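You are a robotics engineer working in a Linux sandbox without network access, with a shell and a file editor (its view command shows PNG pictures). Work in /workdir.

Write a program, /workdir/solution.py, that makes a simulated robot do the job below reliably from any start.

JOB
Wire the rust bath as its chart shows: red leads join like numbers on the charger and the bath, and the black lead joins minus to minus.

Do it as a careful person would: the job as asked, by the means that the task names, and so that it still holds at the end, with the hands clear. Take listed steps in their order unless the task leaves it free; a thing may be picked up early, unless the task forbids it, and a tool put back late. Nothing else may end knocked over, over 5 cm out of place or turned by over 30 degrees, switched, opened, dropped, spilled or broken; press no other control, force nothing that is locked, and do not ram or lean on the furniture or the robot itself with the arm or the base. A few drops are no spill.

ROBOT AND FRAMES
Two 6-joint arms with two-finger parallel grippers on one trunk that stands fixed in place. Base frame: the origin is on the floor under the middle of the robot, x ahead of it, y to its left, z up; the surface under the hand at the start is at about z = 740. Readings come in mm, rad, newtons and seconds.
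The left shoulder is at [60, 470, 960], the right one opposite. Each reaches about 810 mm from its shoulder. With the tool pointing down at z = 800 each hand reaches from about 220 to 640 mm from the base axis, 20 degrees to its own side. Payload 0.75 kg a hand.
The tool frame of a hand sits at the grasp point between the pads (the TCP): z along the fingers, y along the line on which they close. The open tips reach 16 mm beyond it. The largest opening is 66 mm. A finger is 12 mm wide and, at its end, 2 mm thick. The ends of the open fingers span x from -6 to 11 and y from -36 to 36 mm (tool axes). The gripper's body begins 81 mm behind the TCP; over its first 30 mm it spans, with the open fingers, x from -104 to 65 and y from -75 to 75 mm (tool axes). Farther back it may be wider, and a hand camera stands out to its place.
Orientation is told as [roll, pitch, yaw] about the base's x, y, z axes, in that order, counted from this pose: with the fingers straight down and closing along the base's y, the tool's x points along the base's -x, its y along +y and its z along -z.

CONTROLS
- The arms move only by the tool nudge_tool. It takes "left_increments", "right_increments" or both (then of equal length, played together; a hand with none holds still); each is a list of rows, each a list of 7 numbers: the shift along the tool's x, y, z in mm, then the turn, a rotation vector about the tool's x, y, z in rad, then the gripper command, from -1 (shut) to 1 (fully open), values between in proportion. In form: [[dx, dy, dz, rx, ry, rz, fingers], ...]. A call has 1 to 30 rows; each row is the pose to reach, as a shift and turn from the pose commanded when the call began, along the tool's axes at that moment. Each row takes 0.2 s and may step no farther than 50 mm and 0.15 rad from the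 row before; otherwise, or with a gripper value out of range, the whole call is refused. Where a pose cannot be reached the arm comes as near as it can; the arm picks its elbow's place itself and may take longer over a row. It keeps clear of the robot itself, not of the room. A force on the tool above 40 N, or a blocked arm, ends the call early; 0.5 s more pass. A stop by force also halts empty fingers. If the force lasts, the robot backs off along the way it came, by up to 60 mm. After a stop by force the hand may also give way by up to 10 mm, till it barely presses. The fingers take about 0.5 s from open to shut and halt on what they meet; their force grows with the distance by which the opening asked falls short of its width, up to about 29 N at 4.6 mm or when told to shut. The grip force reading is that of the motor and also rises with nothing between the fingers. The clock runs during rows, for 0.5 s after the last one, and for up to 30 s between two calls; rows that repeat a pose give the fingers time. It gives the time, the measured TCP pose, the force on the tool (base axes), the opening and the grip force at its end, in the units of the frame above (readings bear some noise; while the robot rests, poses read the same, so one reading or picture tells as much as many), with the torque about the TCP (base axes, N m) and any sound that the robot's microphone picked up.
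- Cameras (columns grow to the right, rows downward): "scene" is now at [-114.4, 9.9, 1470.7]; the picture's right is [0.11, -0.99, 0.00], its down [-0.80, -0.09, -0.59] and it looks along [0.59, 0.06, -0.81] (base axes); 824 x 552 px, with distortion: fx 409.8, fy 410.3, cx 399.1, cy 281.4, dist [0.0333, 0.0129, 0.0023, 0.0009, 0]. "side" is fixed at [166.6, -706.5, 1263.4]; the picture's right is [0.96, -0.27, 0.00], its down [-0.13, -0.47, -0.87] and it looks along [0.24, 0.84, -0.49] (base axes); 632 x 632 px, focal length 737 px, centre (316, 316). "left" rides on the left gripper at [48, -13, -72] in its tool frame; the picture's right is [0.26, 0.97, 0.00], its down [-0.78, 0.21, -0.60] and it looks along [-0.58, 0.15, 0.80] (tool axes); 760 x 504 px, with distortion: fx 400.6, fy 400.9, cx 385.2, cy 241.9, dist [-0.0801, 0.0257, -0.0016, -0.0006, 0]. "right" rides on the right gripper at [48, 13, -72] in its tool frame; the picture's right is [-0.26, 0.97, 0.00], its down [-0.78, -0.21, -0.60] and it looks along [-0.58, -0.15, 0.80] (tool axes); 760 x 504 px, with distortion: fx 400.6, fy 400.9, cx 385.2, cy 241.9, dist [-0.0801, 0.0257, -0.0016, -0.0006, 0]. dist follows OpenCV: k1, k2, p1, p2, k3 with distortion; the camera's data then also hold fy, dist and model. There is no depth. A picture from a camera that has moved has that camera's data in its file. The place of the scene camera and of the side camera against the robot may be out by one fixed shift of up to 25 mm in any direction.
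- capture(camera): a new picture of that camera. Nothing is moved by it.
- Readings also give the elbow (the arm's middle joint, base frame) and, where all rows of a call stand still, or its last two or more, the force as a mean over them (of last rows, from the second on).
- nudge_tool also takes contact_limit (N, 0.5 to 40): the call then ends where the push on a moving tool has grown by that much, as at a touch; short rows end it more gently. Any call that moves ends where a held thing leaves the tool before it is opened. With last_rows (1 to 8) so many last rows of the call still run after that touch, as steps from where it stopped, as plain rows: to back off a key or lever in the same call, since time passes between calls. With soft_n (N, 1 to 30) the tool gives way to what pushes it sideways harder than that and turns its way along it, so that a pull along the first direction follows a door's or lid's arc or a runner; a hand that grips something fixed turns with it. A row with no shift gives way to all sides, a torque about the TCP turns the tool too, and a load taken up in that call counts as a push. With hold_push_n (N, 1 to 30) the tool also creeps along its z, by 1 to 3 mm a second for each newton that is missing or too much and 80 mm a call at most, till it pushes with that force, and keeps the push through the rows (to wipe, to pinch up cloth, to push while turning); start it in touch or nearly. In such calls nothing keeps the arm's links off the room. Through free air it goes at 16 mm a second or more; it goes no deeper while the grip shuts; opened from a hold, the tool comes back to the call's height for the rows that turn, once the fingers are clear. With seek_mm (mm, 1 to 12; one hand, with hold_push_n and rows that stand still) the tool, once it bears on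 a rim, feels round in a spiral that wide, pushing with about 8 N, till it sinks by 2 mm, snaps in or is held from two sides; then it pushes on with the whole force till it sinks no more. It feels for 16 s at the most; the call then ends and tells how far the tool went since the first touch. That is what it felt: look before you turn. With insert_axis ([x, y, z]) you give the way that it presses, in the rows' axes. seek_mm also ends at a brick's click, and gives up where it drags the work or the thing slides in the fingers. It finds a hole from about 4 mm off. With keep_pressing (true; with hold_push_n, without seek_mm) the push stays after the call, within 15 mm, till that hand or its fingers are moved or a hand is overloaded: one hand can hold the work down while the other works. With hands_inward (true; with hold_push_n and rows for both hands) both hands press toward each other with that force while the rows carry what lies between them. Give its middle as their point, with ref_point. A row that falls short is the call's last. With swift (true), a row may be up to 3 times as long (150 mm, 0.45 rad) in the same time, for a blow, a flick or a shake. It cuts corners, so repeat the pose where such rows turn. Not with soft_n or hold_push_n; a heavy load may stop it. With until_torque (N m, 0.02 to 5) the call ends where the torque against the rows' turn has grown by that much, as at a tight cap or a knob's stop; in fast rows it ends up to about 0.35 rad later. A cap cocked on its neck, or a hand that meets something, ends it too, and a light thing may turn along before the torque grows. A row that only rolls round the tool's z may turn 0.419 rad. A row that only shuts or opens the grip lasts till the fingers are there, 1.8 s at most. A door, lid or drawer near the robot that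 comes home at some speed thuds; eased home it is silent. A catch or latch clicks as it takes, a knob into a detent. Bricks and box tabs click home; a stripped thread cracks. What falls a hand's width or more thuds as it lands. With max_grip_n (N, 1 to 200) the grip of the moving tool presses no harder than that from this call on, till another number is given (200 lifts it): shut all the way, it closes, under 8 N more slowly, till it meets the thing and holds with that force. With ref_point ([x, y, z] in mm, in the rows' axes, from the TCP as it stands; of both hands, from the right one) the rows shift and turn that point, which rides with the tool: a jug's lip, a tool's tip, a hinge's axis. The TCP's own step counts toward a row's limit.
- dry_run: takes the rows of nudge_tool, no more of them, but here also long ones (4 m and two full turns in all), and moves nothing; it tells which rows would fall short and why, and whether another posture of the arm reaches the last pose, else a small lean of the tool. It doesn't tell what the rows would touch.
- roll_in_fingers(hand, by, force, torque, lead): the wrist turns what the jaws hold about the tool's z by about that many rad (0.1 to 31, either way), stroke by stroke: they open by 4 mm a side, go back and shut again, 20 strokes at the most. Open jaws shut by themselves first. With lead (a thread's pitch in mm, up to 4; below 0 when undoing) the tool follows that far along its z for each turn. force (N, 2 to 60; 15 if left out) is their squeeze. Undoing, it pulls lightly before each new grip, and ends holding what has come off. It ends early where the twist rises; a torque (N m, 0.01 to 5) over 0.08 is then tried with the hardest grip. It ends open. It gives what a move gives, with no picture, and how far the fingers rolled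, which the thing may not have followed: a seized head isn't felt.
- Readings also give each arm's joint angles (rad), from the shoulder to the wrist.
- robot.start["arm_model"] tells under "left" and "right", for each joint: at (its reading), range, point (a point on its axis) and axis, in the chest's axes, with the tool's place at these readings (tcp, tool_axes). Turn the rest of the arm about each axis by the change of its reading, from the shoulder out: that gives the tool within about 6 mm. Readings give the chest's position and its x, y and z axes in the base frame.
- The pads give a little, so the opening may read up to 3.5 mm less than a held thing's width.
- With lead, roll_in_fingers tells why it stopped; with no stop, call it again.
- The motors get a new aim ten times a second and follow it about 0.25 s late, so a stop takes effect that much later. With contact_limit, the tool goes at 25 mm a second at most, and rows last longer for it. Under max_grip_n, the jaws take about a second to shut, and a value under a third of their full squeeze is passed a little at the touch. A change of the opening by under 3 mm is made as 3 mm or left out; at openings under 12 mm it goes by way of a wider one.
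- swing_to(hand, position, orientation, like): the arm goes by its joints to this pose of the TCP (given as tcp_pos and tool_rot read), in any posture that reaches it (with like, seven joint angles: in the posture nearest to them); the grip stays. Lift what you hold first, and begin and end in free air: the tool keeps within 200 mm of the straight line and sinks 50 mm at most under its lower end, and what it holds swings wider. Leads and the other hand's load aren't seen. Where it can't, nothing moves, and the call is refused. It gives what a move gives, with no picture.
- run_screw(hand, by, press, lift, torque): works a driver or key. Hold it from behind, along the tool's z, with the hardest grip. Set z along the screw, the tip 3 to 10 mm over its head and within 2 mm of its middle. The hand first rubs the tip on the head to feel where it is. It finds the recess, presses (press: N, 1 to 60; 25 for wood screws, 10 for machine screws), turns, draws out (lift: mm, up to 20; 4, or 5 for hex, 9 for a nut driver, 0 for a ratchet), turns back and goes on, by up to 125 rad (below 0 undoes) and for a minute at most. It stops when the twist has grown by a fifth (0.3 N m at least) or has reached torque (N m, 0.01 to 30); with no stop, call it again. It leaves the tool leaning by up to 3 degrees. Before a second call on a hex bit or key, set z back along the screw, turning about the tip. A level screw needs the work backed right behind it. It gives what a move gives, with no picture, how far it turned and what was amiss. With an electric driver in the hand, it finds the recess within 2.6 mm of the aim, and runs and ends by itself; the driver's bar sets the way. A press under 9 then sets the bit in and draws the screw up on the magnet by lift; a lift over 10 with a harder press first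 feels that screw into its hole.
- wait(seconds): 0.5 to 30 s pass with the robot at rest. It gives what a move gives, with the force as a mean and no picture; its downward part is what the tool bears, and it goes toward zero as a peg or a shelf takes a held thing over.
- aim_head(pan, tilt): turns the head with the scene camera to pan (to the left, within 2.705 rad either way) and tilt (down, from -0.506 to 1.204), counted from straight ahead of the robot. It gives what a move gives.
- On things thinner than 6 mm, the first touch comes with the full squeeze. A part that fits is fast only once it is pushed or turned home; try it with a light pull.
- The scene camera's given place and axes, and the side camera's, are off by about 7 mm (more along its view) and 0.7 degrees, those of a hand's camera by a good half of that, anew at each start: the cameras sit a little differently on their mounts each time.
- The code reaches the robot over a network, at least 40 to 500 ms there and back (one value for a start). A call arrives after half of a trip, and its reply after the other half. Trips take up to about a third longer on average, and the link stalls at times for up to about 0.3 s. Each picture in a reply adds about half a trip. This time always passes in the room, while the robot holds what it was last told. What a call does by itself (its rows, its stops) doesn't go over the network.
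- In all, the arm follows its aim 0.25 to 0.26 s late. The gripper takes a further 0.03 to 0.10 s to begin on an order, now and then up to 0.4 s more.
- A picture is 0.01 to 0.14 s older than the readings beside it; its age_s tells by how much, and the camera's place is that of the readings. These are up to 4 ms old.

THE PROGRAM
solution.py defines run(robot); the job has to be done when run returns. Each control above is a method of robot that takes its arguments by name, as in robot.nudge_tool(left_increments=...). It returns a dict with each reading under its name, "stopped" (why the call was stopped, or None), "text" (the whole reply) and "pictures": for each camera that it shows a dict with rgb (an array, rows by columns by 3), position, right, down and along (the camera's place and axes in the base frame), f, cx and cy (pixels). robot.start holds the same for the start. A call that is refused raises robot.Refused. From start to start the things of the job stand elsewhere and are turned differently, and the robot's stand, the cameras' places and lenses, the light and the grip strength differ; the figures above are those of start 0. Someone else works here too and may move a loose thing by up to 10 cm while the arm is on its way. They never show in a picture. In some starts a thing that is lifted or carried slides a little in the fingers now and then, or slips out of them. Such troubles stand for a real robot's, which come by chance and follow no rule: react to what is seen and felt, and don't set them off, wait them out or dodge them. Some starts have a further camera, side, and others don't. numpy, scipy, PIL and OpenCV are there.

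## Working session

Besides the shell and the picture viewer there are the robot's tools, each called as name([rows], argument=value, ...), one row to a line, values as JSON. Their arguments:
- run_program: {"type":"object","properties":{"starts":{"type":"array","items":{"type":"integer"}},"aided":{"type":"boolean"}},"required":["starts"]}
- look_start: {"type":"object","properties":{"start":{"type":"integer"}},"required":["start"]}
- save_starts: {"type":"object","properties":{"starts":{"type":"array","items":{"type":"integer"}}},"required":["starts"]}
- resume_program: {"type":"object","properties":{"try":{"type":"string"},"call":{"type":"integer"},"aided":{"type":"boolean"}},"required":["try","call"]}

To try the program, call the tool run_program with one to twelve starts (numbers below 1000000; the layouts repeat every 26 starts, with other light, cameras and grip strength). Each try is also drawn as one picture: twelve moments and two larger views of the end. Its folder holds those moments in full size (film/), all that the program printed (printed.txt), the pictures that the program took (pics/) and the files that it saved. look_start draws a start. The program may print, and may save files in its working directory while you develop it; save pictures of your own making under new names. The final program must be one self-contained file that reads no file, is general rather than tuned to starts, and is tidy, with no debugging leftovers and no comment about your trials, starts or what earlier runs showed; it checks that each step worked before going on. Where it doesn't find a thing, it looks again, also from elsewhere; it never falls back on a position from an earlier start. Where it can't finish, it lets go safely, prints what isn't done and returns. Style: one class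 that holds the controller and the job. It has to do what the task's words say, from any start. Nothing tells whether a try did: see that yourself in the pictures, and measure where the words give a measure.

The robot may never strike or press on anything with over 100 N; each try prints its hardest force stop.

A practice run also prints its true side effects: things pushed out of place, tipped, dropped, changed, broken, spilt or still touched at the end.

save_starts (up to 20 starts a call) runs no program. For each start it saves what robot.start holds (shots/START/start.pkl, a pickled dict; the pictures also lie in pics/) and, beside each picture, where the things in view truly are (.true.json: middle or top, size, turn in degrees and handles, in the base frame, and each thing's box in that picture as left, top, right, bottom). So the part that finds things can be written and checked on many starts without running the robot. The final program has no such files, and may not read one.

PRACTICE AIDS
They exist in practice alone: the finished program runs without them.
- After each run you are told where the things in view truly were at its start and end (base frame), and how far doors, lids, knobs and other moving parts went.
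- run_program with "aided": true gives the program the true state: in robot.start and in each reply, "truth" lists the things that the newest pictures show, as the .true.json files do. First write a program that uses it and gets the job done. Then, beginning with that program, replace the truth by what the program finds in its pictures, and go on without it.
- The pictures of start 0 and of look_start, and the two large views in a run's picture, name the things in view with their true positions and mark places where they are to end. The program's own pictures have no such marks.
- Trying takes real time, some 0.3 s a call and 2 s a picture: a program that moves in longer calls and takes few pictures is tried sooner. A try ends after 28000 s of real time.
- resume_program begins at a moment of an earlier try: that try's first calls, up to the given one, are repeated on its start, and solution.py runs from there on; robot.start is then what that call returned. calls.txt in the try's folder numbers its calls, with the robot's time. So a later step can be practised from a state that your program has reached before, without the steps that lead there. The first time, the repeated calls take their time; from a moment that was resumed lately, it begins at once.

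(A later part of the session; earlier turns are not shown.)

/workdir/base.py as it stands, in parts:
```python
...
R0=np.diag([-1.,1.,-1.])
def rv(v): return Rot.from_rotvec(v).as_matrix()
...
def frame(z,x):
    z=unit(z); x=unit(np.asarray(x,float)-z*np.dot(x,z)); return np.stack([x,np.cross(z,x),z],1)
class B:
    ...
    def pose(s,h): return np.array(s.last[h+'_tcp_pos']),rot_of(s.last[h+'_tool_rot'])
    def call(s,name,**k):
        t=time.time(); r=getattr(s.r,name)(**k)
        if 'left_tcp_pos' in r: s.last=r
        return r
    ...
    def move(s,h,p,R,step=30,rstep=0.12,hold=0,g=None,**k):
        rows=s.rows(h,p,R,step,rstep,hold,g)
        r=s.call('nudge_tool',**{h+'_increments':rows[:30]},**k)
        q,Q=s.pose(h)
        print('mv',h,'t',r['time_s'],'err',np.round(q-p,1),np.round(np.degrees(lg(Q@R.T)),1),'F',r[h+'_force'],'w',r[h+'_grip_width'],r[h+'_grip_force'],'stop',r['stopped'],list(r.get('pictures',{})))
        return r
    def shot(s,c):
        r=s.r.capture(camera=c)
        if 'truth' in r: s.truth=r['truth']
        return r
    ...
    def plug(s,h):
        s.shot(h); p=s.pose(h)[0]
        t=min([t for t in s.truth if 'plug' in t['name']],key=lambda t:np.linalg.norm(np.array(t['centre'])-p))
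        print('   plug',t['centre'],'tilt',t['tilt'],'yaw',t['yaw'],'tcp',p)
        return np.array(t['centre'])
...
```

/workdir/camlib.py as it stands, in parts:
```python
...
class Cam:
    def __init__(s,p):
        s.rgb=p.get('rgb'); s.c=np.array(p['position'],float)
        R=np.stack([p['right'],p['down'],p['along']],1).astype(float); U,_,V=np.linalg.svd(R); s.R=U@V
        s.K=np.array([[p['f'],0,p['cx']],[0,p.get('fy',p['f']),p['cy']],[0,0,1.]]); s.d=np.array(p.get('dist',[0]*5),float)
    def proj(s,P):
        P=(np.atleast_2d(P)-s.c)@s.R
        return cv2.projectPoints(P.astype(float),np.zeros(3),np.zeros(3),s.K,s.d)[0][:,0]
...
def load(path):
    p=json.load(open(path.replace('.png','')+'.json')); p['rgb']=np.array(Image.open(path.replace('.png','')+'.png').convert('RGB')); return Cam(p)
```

resume_program(try="runs/006_start0", call=27, aided=true)

```text
start 0: the program ran to its end; ended at 72 s after 34 calls; force stops 0; side effects: rb lead2 a is still touched; picture: runs/007_start0/film.png
truly, at the start (base frame, mm): red lead middle [229.0, 30.0, 743.0]; red banana plug middle [233.0, 299.0, 747.0], turned 178.0 degrees; red banana plug middle [225.0, -239.0, 747.0], turned 177.0 degrees; red lead middle [272.0, 58.0, 743.0]; red banana plug middle [269.0, 327.0, 747.0], turned 179.0 degrees; red banana plug middle [276.0, -211.0, 747.0], turned 179.0 degrees; red lead middle [352.0, 27.0, 743.0]; red banana plug middle [352.0, 296.0, 747.0], turned -180.0 degrees; red banana plug middle [352.0, -242.0, 747.0], turned 180.0 degrees; red lead middle [417.0, 65.0, 743.0]; red banana plug middle [427.0, 333.0, 747.0], turned 176.0 degrees; red banana plug middle [406.0, -204.0, 747.0], turned 176.0 degrees; black lead middle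 [319.0, 6.0, 743.0]; black banana plug middle [316.0, 275.0, 747.0], turned 179.0 degrees; black banana plug middle [322.0, -263.0, 747.0], turned 179.0 degrees; grey rust bath middle [516.0, -92.0, 793.0], turned -90.0 degrees
truly, at the end (base frame, mm): red lead middle [229.0, 30.0, 743.0]; red banana plug middle [233.0, 299.0, 747.0], turned 178.0 degrees; red banana plug middle [225.0, -239.0, 747.0], turned 177.0 degrees; red lead middle [272.0, 58.0, 743.0]; red banana plug middle [269.0, 327.0, 747.0], turned 179.0 degrees; red banana plug middle [276.0, -211.0, 747.0], turned 179.0 degrees; red lead middle [441.0, 9.0, 796.0]; red banana plug middle [507.0, 163.0, 847.0], turned -19.0 degrees; red banana plug middle [359.0, -209.0, 748.0], turned 170.0 degrees; red lead middle [417.0, 65.0, 743.0]; red banana plug middle [427.0, 333.0, 747.0], turned 178.0 degrees; red banana plug middle [406.0, -204.0, 747.0], turned 178.0 degrees; black lead middle [319.0, 6.0, 743.0]; black banana plug middle [316.0, 275.0, 747.0], turned 179.0 degrees; black banana plug middle [322.0, -263.0, 747.0], turned 179.0 degrees; blue charger middle [517.0, 170.0, 780.0], turned -86.0 degrees
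2.5 [494.2, 164.1, 839.7] [0.9, -0.8, -0.2] 13.6 []
2.5 [494.0, 164.2, 839.8] [7.0, -5.3, -3.8] 13.6 []
2.5 [494.0, 164.2, 839.8] [7.2, -4.5, -3.4] 13.6 []
2.5 [493.8, 164.4, 839.9] [8.8, -6.2, -5.7] 13.6 []
2.5 [493.5, 164.7, 840.0] [13.9, -8.0, -9.6] 13.6 []
2.5 [493.4, 164.8, 840.0] [13.9, -10.9, -11.1] 13.6 []
2.5 [492.8, 165.1, 840.3] [15.2, -11.0, -12.9] 13.6 []
2.5 [492.4, 165.3, 840.3] [14.5, -10.1, -13.1] 13.6 []
2.5 [491.9, 165.8, 840.5] [13.8, -10.5, -13.6] 13.6 []
2.5 [491.0, 166.1, 840.9] [12.1, -8.7, -14.8] 13.6 []
2.5 [490.5, 166.4, 841.6] [13.3, -10.1, -15.6] 13.6 []
2.5 [490.0, 166.6, 841.9] [13.2, -10.4, -17.3] 13.6 []
2.5 [491.2, 165.2, 859.7] [2.0, -0.8, -3.0] 13.6 []
2.5 [491.8, 165.8, 862.8] [2.4, -2.3, -3.0] 13.6 []
   plug [501.0, 167.0, 859.0] tilt 5 yaw -19.0 tcp [491.8 165.8 862.8]
-2.5 [491.7, 164.9, 863.5] [0.9, -1.2, -1.0] 13.6 []
-2.5 [491.8, 164.4, 864.3] [1.5, -1.3, -0.6] 13.6 []
-2.5 [492.1, 164.2, 865.2] [1.3, -0.6, 1.1] 13.6 []
-2.5 [493.0, 163.2, 866.2] [-0.1, -1.4, 1.2] 13.6 []
-2.5 [493.5, 163.2, 867.2] [-0.1, 0.2, 0.7] 13.6 []
-2.5 [493.8, 163.3, 864.9] [-1.0, 0.8, 1.9] 13.6 []
-2.5 [494.1, 163.3, 863.2] [0.2, -0.4, 1.5] 13.6 []
-2.5 [494.0, 163.2, 860.7] [0.3, 0.1, 2.3] 13.6 []
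-2.5 [493.8, 163.1, 857.6] [0.0, 0.7, 1.9] 13.6 []
-2.5 [494.1, 163.2, 855.9] [0.8, 0.3, 1.9] 13.6 []
-2.5 [494.0, 163.2, 853.1] [0.0, 0.3, 1.1] 13.6 []
-2.5 [494.0, 163.2, 851.0] [-0.4, 0.1, 1.5] 13.6 []
-2.5 [494.4, 163.1, 850.9] [-3.1, 1.6, 4.8] 13.6 []
-2.5 [495.0, 162.5, 850.6] [-3.5, 2.0, 7.3] 13.6 []
-2.5 [495.7, 162.1, 850.6] [-5.2, 3.6, 9.6] 13.6 []
-2.5 [496.2, 161.7, 850.5] [-6.2, 4.1, 10.3] 13.6 []
-2.5 [497.0, 161.2, 850.3] [-6.1, 4.1, 12.2] 13.6 []
-2.5 [497.4, 161.0, 850.2] [-6.3, 4.3, 15.0] 13.6 []
   plug [507.0, 163.0, 847.0] tilt 8 yaw -19.0 tcp [497.4 161.  850.2]
```

```bash
cd /workdir
cat > e5.py <<'E'
def run(robot):
    b=B(robot); b.g['left']=-1.
    up=np.array([0,0,1.])
    def step(d):
        p,R=b.pose('left')
        r=b.call('nudge_tool',left_increments=[[*map(float,R.T@np.array(d)),0,0,0,-1]]*3)
        ex=[l for l in r['text'].split('\n') if not l.startswith(('left','right','time','chest','head','stops so'))]
        print(d,r['left_tcp_pos'],r['left_force'],r['left_grip_width'],ex)
    step([-2,0,0])
    for i in range(24):
        p=b.pose('left')[0]
        step([round(float(np.clip(494.8-p[0],-1,1)),1),round(float(np.clip(164.3-p[1],-1,1)),1),-1.5])
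    b.plug('left')
E
cat base.py e5.py > solution.py
```

```text
(no output)
```

resume_program(try="runs/006_start0", call=26, aided=true)

```text
start 0: the program ran to its end; ended at 57 s after 26 calls; force stops 0; side effects: rb lead2 a is still touched; picture: runs/008_start0/film.png
truly, at the start (base frame, mm): red lead middle [229.0, 30.0, 743.0]; red banana plug middle [233.0, 299.0, 747.0], turned 178.0 degrees; red banana plug middle [225.0, -239.0, 747.0], turned 177.0 degrees; red lead middle [272.0, 58.0, 743.0]; red banana plug middle [269.0, 327.0, 747.0], turned 179.0 degrees; red banana plug middle [276.0, -211.0, 747.0], turned 179.0 degrees; red lead middle [352.0, 27.0, 743.0]; red banana plug middle [352.0, 296.0, 747.0], turned -180.0 degrees; red banana plug middle [352.0, -242.0, 747.0], turned 180.0 degrees; red lead middle [417.0, 65.0, 743.0]; red banana plug middle [427.0, 333.0, 747.0], turned 176.0 degrees; red banana plug middle [406.0, -204.0, 747.0], turned 176.0 degrees; black lead middle [319.0, 6.0, 743.0]; black banana plug middle [316.0, 275.0, 747.0], turned 179.0 degrees; black banana plug middle [322.0, -263.0, 747.0], turned 179.0 degrees; grey rust bath middle [516.0, -92.0, 793.0], turned -90.0 degrees
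truly, at the end (base frame, mm): red lead middle [229.0, 30.0, 743.0]; red banana plug middle [233.0, 299.0, 747.0], turned 178.0 degrees; red banana plug middle [225.0, -239.0, 747.0], turned 177.0 degrees; red lead middle [272.0, 58.0, 743.0]; red banana plug middle [269.0, 327.0, 747.0], turned 179.0 degrees; red banana plug middle [276.0, -211.0, 747.0], turned 179.0 degrees; red lead middle [444.0, 9.0, 791.0]; red banana plug middle [504.0, 166.0, 837.0], turned -18.0 degrees; red banana plug middle [359.0, -209.0, 748.0], turned 170.0 degrees; red lead middle [417.0, 65.0, 743.0]; red banana plug middle [427.0, 333.0, 747.0], turned 178.0 degrees; red banana plug middle [406.0, -204.0, 747.0], turned 178.0 degrees; black lead middle [319.0, 6.0, 743.0]; black banana plug middle [316.0, 275.0, 747.0], turned 179.0 degrees; black banana plug middle [322.0, -263.0, 747.0], turned 179.0 degrees; blue charger middle [521.0, 168.0, 780.0], turned -85.0 degrees
[-2, 0, 0] [495.8, 163.0, 858.6] [0.0, 1.1, 0.3] 13.6 []
[-1.0, 1.0, -1.5] [496.0, 162.2, 859.2] [1.3, -0.5, 0.9] 13.6 []
[-1.0, 1.0, -1.5] [494.6, 162.8, 857.6] [1.5, -0.5, 1.7] 13.6 []
[0.2, 1.0, -1.5] [494.6, 162.2, 857.5] [0.8, -0.5, 0.9] 13.6 []
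[0.2, 1.0, -1.5] [493.8, 162.7, 855.4] [0.7, -0.3, 0.9] 13.6 []
[1.0, 1.0, -1.5] [494.3, 164.4, 853.0] [0.0, 0.4, 0.9] 13.6 []
[0.5, -0.1, -1.5] [494.3, 164.7, 850.9] [-0.7, 0.2, 2.2] 13.6 []
[0.5, -0.4, -1.5] [494.4, 164.6, 849.4] [-2.4, 0.3, 1.8] 13.6 []
[0.4, -0.3, -1.5] [494.1, 164.0, 847.9] [-1.3, 0.1, 2.6] 13.6 []
[0.7, 0.3, -1.5] [494.3, 164.3, 846.7] [-5.1, 1.8, 3.5] 13.6 []
[0.5, 0.0, -1.5] [494.4, 164.3, 845.9] [-5.9, 3.2, 4.9] 13.6 []
[0.4, 0.0, -1.5] [494.6, 164.1, 843.9] [-6.2, 3.3, 4.5] 13.6 []
[0.2, 0.2, -1.5] [494.7, 164.2, 842.1] [-8.5, 3.5, 6.7] 13.6 []
[0.1, 0.1, -1.5] [495.2, 164.1, 841.9] [-9.2, 4.7, 7.1] 13.6 []
[-0.4, 0.2, -1.5] [495.3, 163.7, 841.8] [-11.3, 6.9, 9.2] 13.6 []
[-0.5, 0.6, -1.5] [495.5, 163.7, 841.8] [-11.9, 4.7, 9.4] 13.6 []
[-0.7, 0.6, -1.5] [495.5, 163.7, 841.7] [-11.1, 4.9, 8.8] 13.6 []
[-0.7, 0.6, -1.5] [495.5, 163.7, 841.7] [-10.3, 5.0, 10.0] 13.6 []
[-0.7, 0.6, -1.5] [495.5, 163.7, 841.6] [-11.2, 4.3, 11.8] 13.6 []
[-0.7, 0.6, -1.5] [495.5, 163.7, 841.6] [-9.3, 4.1, 12.5] 13.6 []
[-0.7, 0.6, -1.5] [495.5, 163.7, 841.5] [-9.3, 3.6, 12.1] 13.6 []
[-0.7, 0.6, -1.5] [495.4, 163.7, 841.5] [-8.2, 3.9, 14.4] 13.6 []
[-0.6, 0.6, -1.5] [495.2, 163.7, 841.4] [-4.5, 1.0, 11.4] 13.6 []
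[-0.4, 0.6, -1.5] [495.2, 164.0, 841.0] [-3.9, 0.1, 12.3] 13.6 []
[-0.4, 0.3, -1.5] [495.1, 164.0, 840.5] [-4.8, 1.6, 13.8] 13.6 []
   plug [504.0, 166.0, 837.0] tilt 2 yaw -18.0 tcp [495.1 164.  840.5]
```

```bash
cd /workdir
cat > e6.py <<'E'
def run(robot):
    b=B(robot)
    c=robot.start['pictures']['side']; al=np.array(c['along']); dn=np.array(c['down']); rt=np.array(c['right'])
    P=np.array(c['position'])+al*480+dn*100
    R=frame(dn,-rt)
    for i in range(2): b.move('right',P,R,hold=3,g=-0.58)
    b.shot('side')
    R=frame(dn,-al)
    for i in range(2): b.move('right',P,R,hold=3)
    b.shot('side')
    b.move('right',P,R,hold=3,g=1); b.shot('side')
    up=np.array([0,0,1.])
    for a in [52,90]:
      a=np.radians(a)
      Rg=frame([0,np.cos(a),-np.sin(a)],[0,1,0.01])
      for y in [200,300,400]:
        b.move('left',[300,y,900],Rg,hold=3,g=-0.1)
        b.move('left',[300,y,900],Rg,hold=3,g=-0.1)
        p,R=b.pose('left')
        for x in [250,240,230,220,210,200]:
            rows=[[*map(float,R.T@(np.array(q)-p)),0,0,0,-0.1] for q in [[x,y,900],[x,y,850],[x,y,800],[x,y,780],[x,y,755]]]
            t=robot.dry_run(left_increments=rows)['text']
            print(round(np.degrees(a)),y,x,t[:200].replace('\n',' '))
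E
cat base.py e6.py > solution.py
```

```text
(no output)
```

run_program(starts=[0], aided=true)

```text
start 0: the program ran to its end; ended at 40 s after 56 calls; force stops 0; side effects: none; picture: runs/009_start0/film.png
truly, at the start (base frame, mm): red lead middle [229.0, 30.0, 743.0]; red banana plug middle [233.0, 299.0, 747.0], turned 178.0 degrees; red banana plug middle [225.0, -239.0, 747.0], turned 177.0 degrees; red lead middle [272.0, 58.0, 743.0]; red banana plug middle [269.0, 327.0, 747.0], turned 179.0 degrees; red banana plug middle [276.0, -211.0, 747.0], turned 179.0 degrees; red lead middle [352.0, 27.0, 743.0]; red banana plug middle [352.0, 296.0, 747.0], turned -180.0 degrees; red banana plug middle [352.0, -242.0, 747.0], turned 180.0 degrees; red lead middle [417.0, 65.0, 743.0]; red banana plug middle [427.0, 333.0, 747.0], turned 176.0 degrees; red banana plug middle [406.0, -204.0, 747.0], turned 176.0 degrees; black lead middle [319.0, 6.0, 743.0]; black banana plug middle [316.0, 275.0, 747.0], turned 179.0 degrees; black banana plug middle [322.0, -263.0, 747.0], turned 179.0 degrees; grey rust bath middle [516.0, -92.0, 793.0], turned -90.0 degrees
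truly, at the end (base frame, mm): red lead middle [229.0, 30.0, 743.0]; red banana plug middle [233.0, 299.0, 747.0], turned 178.0 degrees; red banana plug middle [225.0, -239.0, 747.0], turned 177.0 degrees; red lead middle [272.0, 58.0, 743.0]; red banana plug middle [269.0, 327.0, 747.0], turned 179.0 degrees; red banana plug middle [276.0, -211.0, 747.0], turned 179.0 degrees; red lead middle [352.0, 27.0, 743.0]; red banana plug middle [352.0, 296.0, 747.0], turned -180.0 degrees; red banana plug middle [352.0, -242.0, 747.0], turned 180.0 degrees; red lead middle [417.0, 65.0, 743.0]; red banana plug middle [427.0, 333.0, 747.0], turned 176.0 degrees; red banana plug middle [406.0, -204.0, 747.0], turned 176.0 degrees; black lead middle [319.0, 6.0, 743.0]; black banana plug middle [316.0, 275.0, 747.0], turned 179.0 degrees; black banana plug middle [322.0, -263.0, 747.0], turned 179.0 degrees; blue charger middle [521.0, 168.0, 780.0], turned -85.0 degrees
d fall short: row 5 (row 5: the arm would meet the robot's body; short by 5.0 mm and 0.0 rad; no clear posture reaches the last pose from here; it does with the tool turned by [0.0, 0.26
90 300 230 left hand would fall short: row 5 (row 5: the arm would meet the robot's body; short by 6.0 mm and 0.0 rad; no clear posture reaches the last pose from here; it does with the tool turned by [0.0, 0.26
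90 300 220 left hand would fall short: row 5 (row 5: the arm would meet the robot's body; short by 6.0 mm and 0.0 rad; no clear posture reaches the last pose from here; it does with the tool turned by [0.0, 0.26
90 300 210 left hand would fall short: row 3, 4, 5 (row 3: the arm would meet the robot's body; short by 7.0 mm and 0.0 rad; no clear posture reaches the last pose from here; it does with the tool turned by [0.0
90 300 200 left hand would fall short: row 3, 4, 5 (row 3: the arm would meet the robot's body; short by 29.0 mm and 0.0 rad; no clear posture reaches the last pose from here; it does with the tool turned by [0.
mv left t 38.0 err [-0.6 -2.3  0.6] [-0.5  0.1  0.3] F [3.6, -1.7, 0.1] w 30.1 0.2 stop None []
mv left t 39.4 err [-0.2  0.6  0.7] [-0.  -0.1 -0.2] F [2.9, -1.5, -0.1] w 30.1 0.1 stop None []
90 400 250 left hand would fall short: row 5 (row 5: the arm would meet the robot's body; short by 5.0 mm and 0.0 rad; no clear posture reaches the last pose from here; it does with the tool turned by [0.0, 0.26
90 400 240 left hand would fall short: row 5 (row 5: the arm would meet the robot's body; short by 8.0 mm and 0.0 rad; no clear posture reaches the last pose from here; it does with the tool turned by [0.0, 0.26
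90 400 230 left hand would fall short: row 3, 4, 5 (row 3: the arm would meet the robot's body; short by 10.0 mm and 0.0 rad; no clear posture reaches the last pose from here; it does with the tool turned by [0.
90 400 220 left hand would fall short: row 3, 4, 5 (row 3: the arm would meet the robot's body; short by 26.0 mm and 0.0 rad; no clear posture reaches the last pose from here; it does with the tool turned by [0.
90 400 210 left hand would fall short: row 3, 4, 5 (row 3: the arm would meet the robot's body; short by 36.0 mm and 0.0 rad; no clear posture reaches the last pose from here; it does with the tool turned by [0.
90 400 200 left hand would fall short: row 3, 4, 5 (row 3: the arm would meet the robot's body; short by 43.0 mm and 0.0 rad; no clear posture reaches the last pose from here; it does with the tool turned by [0.
```

```bash
cd /workdir; grep -v "^mv" runs/009_start0/printed.txt | sed -e 's/left hand would fall short: //' -e 's/the arm would meet the robot.s body/BODY/' -e 's/no clear posture reaches the last pose from here; it does with the tool turned by/T/' | cut -c1-90; python3 -c "
from camlib import *
import glob
from PIL import ImageDraw
fs=sorted(glob.glob('runs/009_start0/pics/*side.png'))[1:]
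ims=[]
for k,f in enumerate(fs):
    c=load(f)
    P=c.c+c.R[:,2]*480+c.R[:,1]*100
    a=np.arange(-140,140,.5); z=np.arange(-230,40,.5)
    Z,A=np.meshgrid(z,a,indexing='ij')
    pts=P+A.reshape(-1,1)*c.R[:,0]+Z.reshape(-1,1)*c.R[:,1]
    uv=c.proj(pts).reshape(*Z.shape,2).astype(np.float32)
    im=cv2.remap(c.rgb,uv[...,0],uv[...,1],cv2.INTER_CUBIC)
    im=Image.fromarray((255*(im/255.)**0.6).astype(np.uint8)); d=ImageDraw.Draw(im)
    for v in range(-120,140,20):
        d.line([((v+140)*2,0),((v+140)*2,8)],fill='yellow'); d.text(((v+140)*2-8,10),str(v),fill='yellow')
        for w in range(-220,40,20): d.ellipse([(v+140)*2-1,(w+230)*2-1,(v+140)*2+1,(w+230)*2+1],fill='cyan')
    for w in range(-220,40,20): d.text((0,(w+230)*2-5),str(w),fill='yellow')
    ims.append(np.array(im))
Image.fromarray(np.hstack(ims)).save('v/a.png')
"
```

```text
52 200 250 row 4, 5 (row 4: BODY; short by 9.0 mm and 0.0 rad; T [0.0, 0
52 200 240 row 4, 5 (row 4: BODY; short by 10.0 mm and 0.0 rad; T [0.0, 
52 200 230 row 4, 5 (row 4: BODY; short by 10.0 mm and 0.0 rad; T [0.0, 
52 200 220 row 4, 5 (row 4: BODY; short by 10.0 mm and 0.0 rad; T [0.0, 
52 200 210 row 3, 4, 5 (row 3: BODY; short by 27.0 mm and 0.0 rad; T [0.
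52 200 200 row 3, 4, 5 (row 3: BODY; short by 41.0 mm and 0.0 rad; no clear posture reache
52 300 250 every row is in reach
52 300 240 row 4, 5 (row 4: BODY; short by 4.0 mm and 0.0 rad; T [0.0, 0
52 300 230 row 4, 5 (row 4: BODY; short by 5.0 mm and 0.0 rad; T [0.0, 0
52 300 220 row 4, 5 (row 4: BODY; short by 5.0 mm and 0.0 rad; T [0.0, 0
52 300 210 row 3, 4, 5 (row 3: BODY; short by 19.0 mm and 0.0 rad; T [0.
52 300 200 row 3, 4, 5 (row 3: BODY; short by 30.0 mm and 0.0 rad; T [-0
52 400 250 row 4, 5 (row 4: BODY; short by 5.0 mm and 0.0 rad; T [0.0, 0
52 400 240 row 4, 5 (row 4: BODY; short by 8.0 mm and 0.0 rad; T [0.0, 0
52 400 230 row 4, 5 (row 4: BODY; short by 8.0 mm and 0.0 rad; T [0.0, 0
52 400 220 row 4, 5 (row 4: BODY; short by 8.0 mm and 0.0 rad; T [0.0, 0
52 400 210 row 3, 4, 5 (row 3: BODY; short by 22.0 mm and 0.0 rad; T [0.
52 400 200 row 3, 4, 5 (row 3: BODY; short by 36.0 mm and 0.0 rad; no clear posture reache
90 200 250 every row is in reach
90 200 240 row 5 (row 5: BODY; short by 6.0 mm and 0.0 rad; T [0.0, 0.26
90 200 230 row 5 (row 5: BODY; short by 7.0 mm and 0.0 rad; T [0.0, 0.26
90 200 220 row 5 (row 5: BODY; short by 7.0 mm and 0.0 rad; T [0.0, 0.26
90 200 210 row 4, 5 (row 4: BODY; short by 23.0 mm and 0.0 rad; T [0.0, 
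90 200 200 row 3, 4, 5 (row 3: BODY; short by 25.0 mm and 0.0 rad; T [0.
90 300 250 every row is in reach
90 300 240 row 5 (row 5: BODY; short by 5.0 mm and 0.0 rad; T [0.0, 0.26
90 300 230 row 5 (row 5: BODY; short by 6.0 mm and 0.0 rad; T [0.0, 0.26
90 300 220 row 5 (row 5: BODY; short by 6.0 mm and 0.0 rad; T [0.0, 0.26
90 300 210 row 3, 4, 5 (row 3: BODY; short by 7.0 mm and 0.0 rad; T [0.0
90 300 200 row 3, 4, 5 (row 3: BODY; short by 29.0 mm and 0.0 rad; T [0.
90 400 250 row 5 (row 5: BODY; short by 5.0 mm and 0.0 rad; T [0.0, 0.26
90 400 240 row 5 (row 5: BODY; short by 8.0 mm and 0.0 rad; T [0.0, 0.26
90 400 230 row 3, 4, 5 (row 3: BODY; short by 10.0 mm and 0.0 rad; T [0.
90 400 220 row 3, 4, 5 (row 3: BODY; short by 26.0 mm and 0.0 rad; T [0.
90 400 210 row 3, 4, 5 (row 3: BODY; short by 36.0 mm and 0.0 rad; T [0.
90 400 200 row 3, 4, 5 (row 3: BODY; short by 43.0 mm and 0.0 rad; T [0.
```

View /workdir/v/a.png

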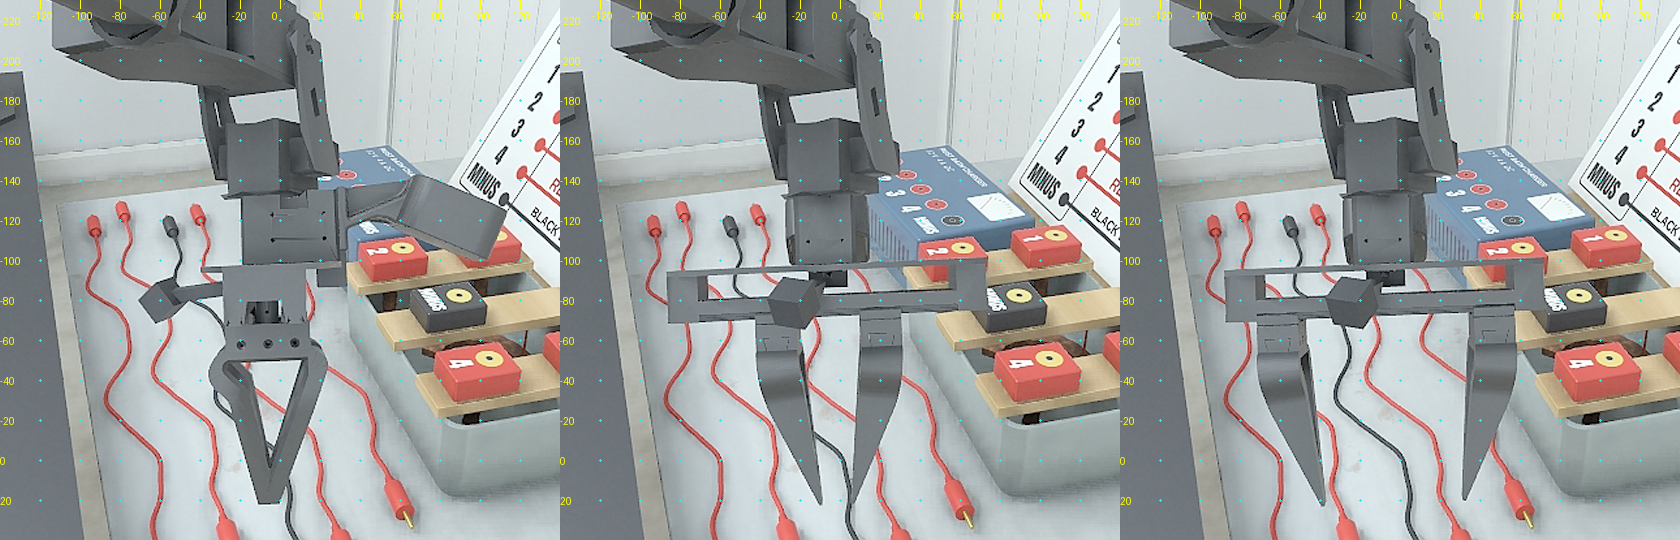

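```bash
cd /workdir
cat > an1.py <<'E'
from camlib import *
from base import *
from scipy.optimize import least_squares
np.set_printoptions(precision=1,suppress=True,linewidth=200)
for i in range(26):
  s=pickle.load(open(f'shots/{i}/start.pkl','rb')); o=''
  for h in ['left','right','scene']:
    c=Cam(s['pictures'][h]); H,W=c.rgb.shape[:2]
    T=[t for t in json.load(open(f'shots/{i}/pics/000_{h}.true.json'))['things'] if 'plug' in t['name'] and t['box'][0]>1 and t['box'][1]>1 and t['box'][2]<W-2 and t['box'][3]<H-2]
    if len(T)<4: o+=' | -'; continue
    P=np.array([t['centre'] for t in T]); uv=np.array([[(t['box'][0]+t['box'][2])/2,(t['box'][1]+t['box'][3])/2] for t in T])
    c0,Rc=c.c.copy(),c.R.copy()
    def f(x):
        c.c=c0+x[:3]; c.R=rv(np.radians(x[3:]))@Rc
        return np.r_[(c.proj(P)-uv).ravel(),x[:3]/(20 if h=='scene' else 8),x[3:]/(0.7 if h=='scene' else 4)]
    r=least_squares(f,np.zeros(6)); o+=f' | {len(T)} {r.x}'
  p=s['pictures']['scene']
  print(i,o,p['position'],p['f'],s['pictures']['left']['f'],s['pictures']['left']['rgb'].shape[:2])
E
python3 an1.py | sed -e 's/  */ /g'
```

```text
Traceback (most recent call last):
  File "/workdir/an1.py", line 9, in <module>
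    T=[t for t in json.load(open(f'shots/{i}/pics/000_{h}.true.json'))['things'] if 'plug' in t['name'] and t['box'][0]>1 and t['box'][1]>1 and t['box'][2]<W-2 and t['box'][3]<H-2]
                                                                                                            ~^^^^^^^
KeyError: 'box'
```

```bash
cd /workdir; sed -i "s/if 'plug' in t\['name'\] and/if 'plug' in t['name'] and 'box' in t and/" an1.py; python3 an1.py | sed -e 's/  */ /g'
```

```text
0 | 6 [ 2. 1.4 0.6 0.6 1.3 -2.7] | - | 10 [ 9.9 10.5 0.2 0.1 -0.1 -0.2] [-114.4 9.9 1470.7] 409.8 400.6 (504, 760)
1 | 6 [ 1.7 0.7 -1.8 0.7 0.1 1.9] | 4 [-1.7 1.9 2. 2. 0.9 -0.1] | 10 [-13.7 2.6 -7.9 0.1 0.4 0.1] [-108.6 6.4 1477. ] 364.8 400.6 (504, 760)
2 | 4 [-5.8 -5.7 10.9 -1.9 -1.5 -4.3] | 4 [ 0.9 -1.7 -3.1 -1.2 0.5 -1.4] | 10 [-17.1 -6.1 4.8 0. 0. -0.2] [-111.7 3.7 1473.2] 391.6 400.6 (504, 760)
3 | 5 [-0.1 -1.6 -4.6 -5.1 1.1 3.4] | 4 [-3.7 2.1 3. 1.6 2.9 -0. ] | 10 [-17.7 1.7 10. -0.1 0.3 0.5] [-138. 30.6 1454.5] 348.7 400.6 (504, 760)
4 | 4 [ 2.9 0.8 -2.1 0.6 -1.5 -0.1] | 5 [ 2.1 4.2 -0.1 0.2 -1.9 -1.7] | 10 [ -0.5 -11. -7.9 0. 0.2 -0.2] [-112.4 16.8 1474. ] 394.0 400.6 (504, 760)
5 | 5 [-6. -4.2 2.4 -2.9 -0.3 -3.7] | 4 [-0. -0.4 -1.6 0.7 1.2 0.3] | 10 [-17.4 -4.4 5. -0.2 0.2 0.3] [-112.3 -2.3 1472.4] 399.5 400.6 (504, 760)
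6 | 4 [-3.5 -2.4 -0.1 -3.3 3.4 3.3] | 4 [-4.5 2.7 5. 0.7 -0.3 -3. ] | 10 [-18.4 5.9 -1.9 0. 0.5 0.2] [-111.1 5.9 1474. ] 385.8 400.6 (504, 760)
7 | - | 4 [ 0.8 0.6 -1.4 0.6 -0.7 -0.1] | 10 [-11.4 7. 3.2 0.3 0. -0.1] [-107.9 7.8 1478.1] 421.3 400.6 (504, 760)
8 | 4 [-2.1 -3.3 6.5 0.7 0.3 1.2] | 4 [ 0.4 -0.9 -2.4 0.2 -0.3 -1.7] | 10 [ -0.6 -13.7 3.9 0. -0.2 -0.3] [-119.8 34.1 1471.1] 343.3 400.6 (504, 760)
9 | 5 [ 6.1 -4.9 -5.4 -1.3 -0.5 2.6] | 4 [-0.6 0.6 2.3 -0.4 -2.2 -3.7] | 10 [ 6.7 1.5 -17.1 -0. 0.2 0.3] [-110. 30.8 1481.2] 330.1 400.6 (504, 760)
10 | - | - | 10 [-13.8 -2.2 14.3 0. 0. -0.4] [-111. 18.9 1476.1] 420.0 400.6 (504, 760)
11 | - | 5 [-3.1 2.7 5.9 1.8 -1.7 -3.7] | 10 [ 9.4 0.3 4.4 -0. -0. -0.2] [-101.9 -21.2 1489.4] 317.0 400.6 (504, 760)
12 | - | 4 [-2.4 1. 3.1 0.4 1.7 -0.7] | 10 [ 7.2 6.7 4.3 0.5 -0.1 -0.3] [-109.2 0. 1476.1] 322.7 400.6 (504, 760)
13 | 4 [ 1.6 3.9 -5.2 1.5 1.8 0.6] | 5 [ 0.8 -0.2 0.2 -0.7 -1.9 -2.1] | 10 [ 11.8 -18.5 -7.6 -0.2 -0. -0.3] [-121.7 2.5 1462.8] 343.3 400.6 (504, 760)
14 | - | 4 [-5. 2.9 4.2 0.4 1.8 -0.8] | 10 [-18. -2.2 13.4 0.2 0.4 -0.7] [-105. 9.2 1482.1] 423.8 400.6 (504, 760)
15 | 4 [ 0.7 0.1 -2.1 -0.6 2.5 1.5] | 4 [ 0.4 -2. -0.5 -1.6 -0.7 -1. ] | 10 [ -9.4 -7.2 -13.5 0.2 0.1 -1. ] [-126.8 -8.2 1458.6] 426.4 400.6 (504, 760)
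16 | 4 [ 2.4 2.8 -3.4 2. -0.3 0.1] | 4 [ 2.8 -1. -6.2 -0.3 2.5 2.5] | 10 [-20.7 2.2 18.3 0.2 0. 0. ] [-112.1 5.7 1472.8] 396.2 400.6 (504, 760)
17 | - | 4 [ 6.1 -4.1 -3.8 -1.9 -2. 2.9] | 10 [-19. 17.7 9.5 0.6 0.3 0.3] [-124.2 23.4 1463.4] 331.7 400.6 (504, 760)
18 | 5 [ 6.4 -0.1 -2.4 0.1 -2.1 3.5] | 5 [ 4.8 -2.1 -5.8 -0.4 -0. -2.6] | 10 [ -6.5 -14.6 7.8 -0. 0.1 -0.4] [-126.4 9.9 1459. ] 375.8 400.6 (504, 760)
19 | - | - | 10 [ -6.9 -12.2 2.2 -0.5 0.3 0.7] [-104.2 8.4 1483.1] 396.1 400.6 (504, 760)
20 | - | 5 [-3.8 2.2 4.6 1.2 2.7 3. ] | 10 [ -9.4 -13. -4.5 -0.2 0.1 -0.4] [-129.4 43.8 1466.4] 337.5 400.6 (504, 760)
21 | - | - | 10 [ 6. -1.5 -2.2 0.2 0.1 -0.3] [-138.1 38.2 1457.1] 376.9 400.6 (504, 760)
22 | 4 [ 4.8 5. -5.7 3.2 -0.3 -1.5] | 5 [ 2.4 -1.4 -1.6 -1.5 -2. 2.9] | 10 [ 6.5 -4.2 15.6 0.2 -0.1 -0.4] [-109.4 -8.7 1476.3] 312.7 400.6 (504, 760)
23 | 5 [ 0.8 -1.5 1.4 -1.3 -2.3 -2.9] | 4 [ 4.7 -2.1 -7.3 -0.1 -0.6 2.2] | 10 [ 10.4 -10.1 -3.1 -0.1 0. -0.6] [-115.2 -3.9 1469.3] 329.2 400.6 (504, 760)
24 | - | - | 10 [-14.4 -6.8 -1.4 0. 0.1 0. ] [-107.9 -2.8 1477.7] 381.9 400.6 (504, 760)
25 | - | 5 [-2.4 0.8 2.7 0.8 1.3 -3.1] | 10 [-16.5 4.8 2.6 0.4 0.4 -0.4] [-124.4 26.1 1464. ] 430.2 400.6 (504, 760)
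```

```bash
cd /workdir; cat >> base.py <<'E'
    def both(s,T,hold=2,g=None,step=35):
        rows={h:s.rows(h,*T[h],step=step,rstep=0.13,hold=0,g=g) for h in T}
        n=min(30-hold,max(len(r) for r in rows.values()))
        k={}
        for h,r in rows.items():
            e=np.array(r[-1][:6])*min(1,n/len(r))
            k[h+'_increments']=[[*map(float,e*min(1,(i+1)/n)),s.g[h]] for i in range(n+hold)]
        s.call('nudge_tool',**k)
        print({h:np.round(s.pose(h)[0]-T[h][0]).tolist() for h in T},s.last['stopped'])
E
cat > e7.py <<'E'
def run(robot):
    b=B(robot); D=[]; seen={}
    def shot(c,tag):
        r=b.shot(c); p=dict(r['pictures'][c]); p.pop('rgb')
        D.append(dict(tag=tag,cam=c,pic=p,read={k:v for k,v in b.last.items() if k not in('pictures','text','truth')},truth=r['truth']))
        for t in r['truth']: seen[t['name'] if 'plug' not in t['name'] and 'lead' not in t['name'] else (t['name'],tuple(t['centre']))]=t
    def two(T,tag,g=None):
        b.both(T,g=g); b.both(T,hold=3)
        for h in T: shot(h,tag)
    up=np.array([0,0,1.]); SG={'left':1,'right':-1}
    b.both({h:([300,SG[h]*430,1030],R0) for h in SG})
    b.call('aim_head',pan=0.1,tilt=0.9); shot('scene','survey')
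    P={h:sorted([np.array(t['centre']) for t in seen.values() if 'plug' in t['name'] and SG[h]*(t['centre'][1]-50)>0],key=lambda p:p[0]) for h in SG}
    a=np.radians(50)
    Rg={h:frame([0,SG[h]*np.cos(a),-np.sin(a)],[0,SG[h],0]) for h in SG}
    Rv={h:frame([0,0,-1],[0,SG[h],0]) for h in SG}
    two({h:(P[h][-3]+up*150,Rv[h]) for h in SG},'high',g=1)
    two({h:(P[h][-3]+up*60,Rv[h]) for h in SG},'vert',g=-0.1)
    two({h:(P[h][-3]+up*110,Rg[h]) for h in SG},'tilthigh',g=1)
    two({h:(P[h][-3]+up*70,Rg[h]) for h in SG},'tilt',g=-0.1)
    two({h:(P[h][-4]+up*35,Rg[h]) for h in SG},'tiltlow')
    two({h:(P[h][-3]+up*170,R0) for h in SG},'r0',g=1)
    dev={k:np.array(seen[n]['centre'][:2]) for k,n in [('left','blue charger'),('right','grey rust bath')] if n in seen}
    if 'left' not in dev: dev['left']=dev['right']+[0,260]
    if 'right' not in dev: dev['right']=dev['left']-[0,260]
    C={'left':np.r_[dev['left'],820],'right':np.r_[dev['right'],846]}
    def Ri(ph,a): return frame([np.cos(ph)*np.sin(a),np.sin(ph)*np.sin(a),-np.cos(a)],-up)
    two({h:(C[h]+[-100,0,130],R0) for h in SG},'devhigh',g=1)
    two({h:(C[h]+[-70,0,100],Ri(0,np.radians(25))) for h in SG},'dev25',g=-0.58)
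    two({h:(C[h]+[-75,0,85],Ri(0,a)) for h in SG},'devfar')
    two({'left':(C['left']+[-22,76,55],Ri(0,a)),'right':(C['right']+[-28,0,55],Ri(0,a))},'hover')
    two({'left':(C['left']+[-22,0,45],Ri(0,a)),'right':(C['right']+[43,-85,45],Ri(0,a))},'hover2')
    pickle.dump(D,open('data.pkl','wb'))
E
cat base.py e7.py > solution.py
```

```text
(no output)
```

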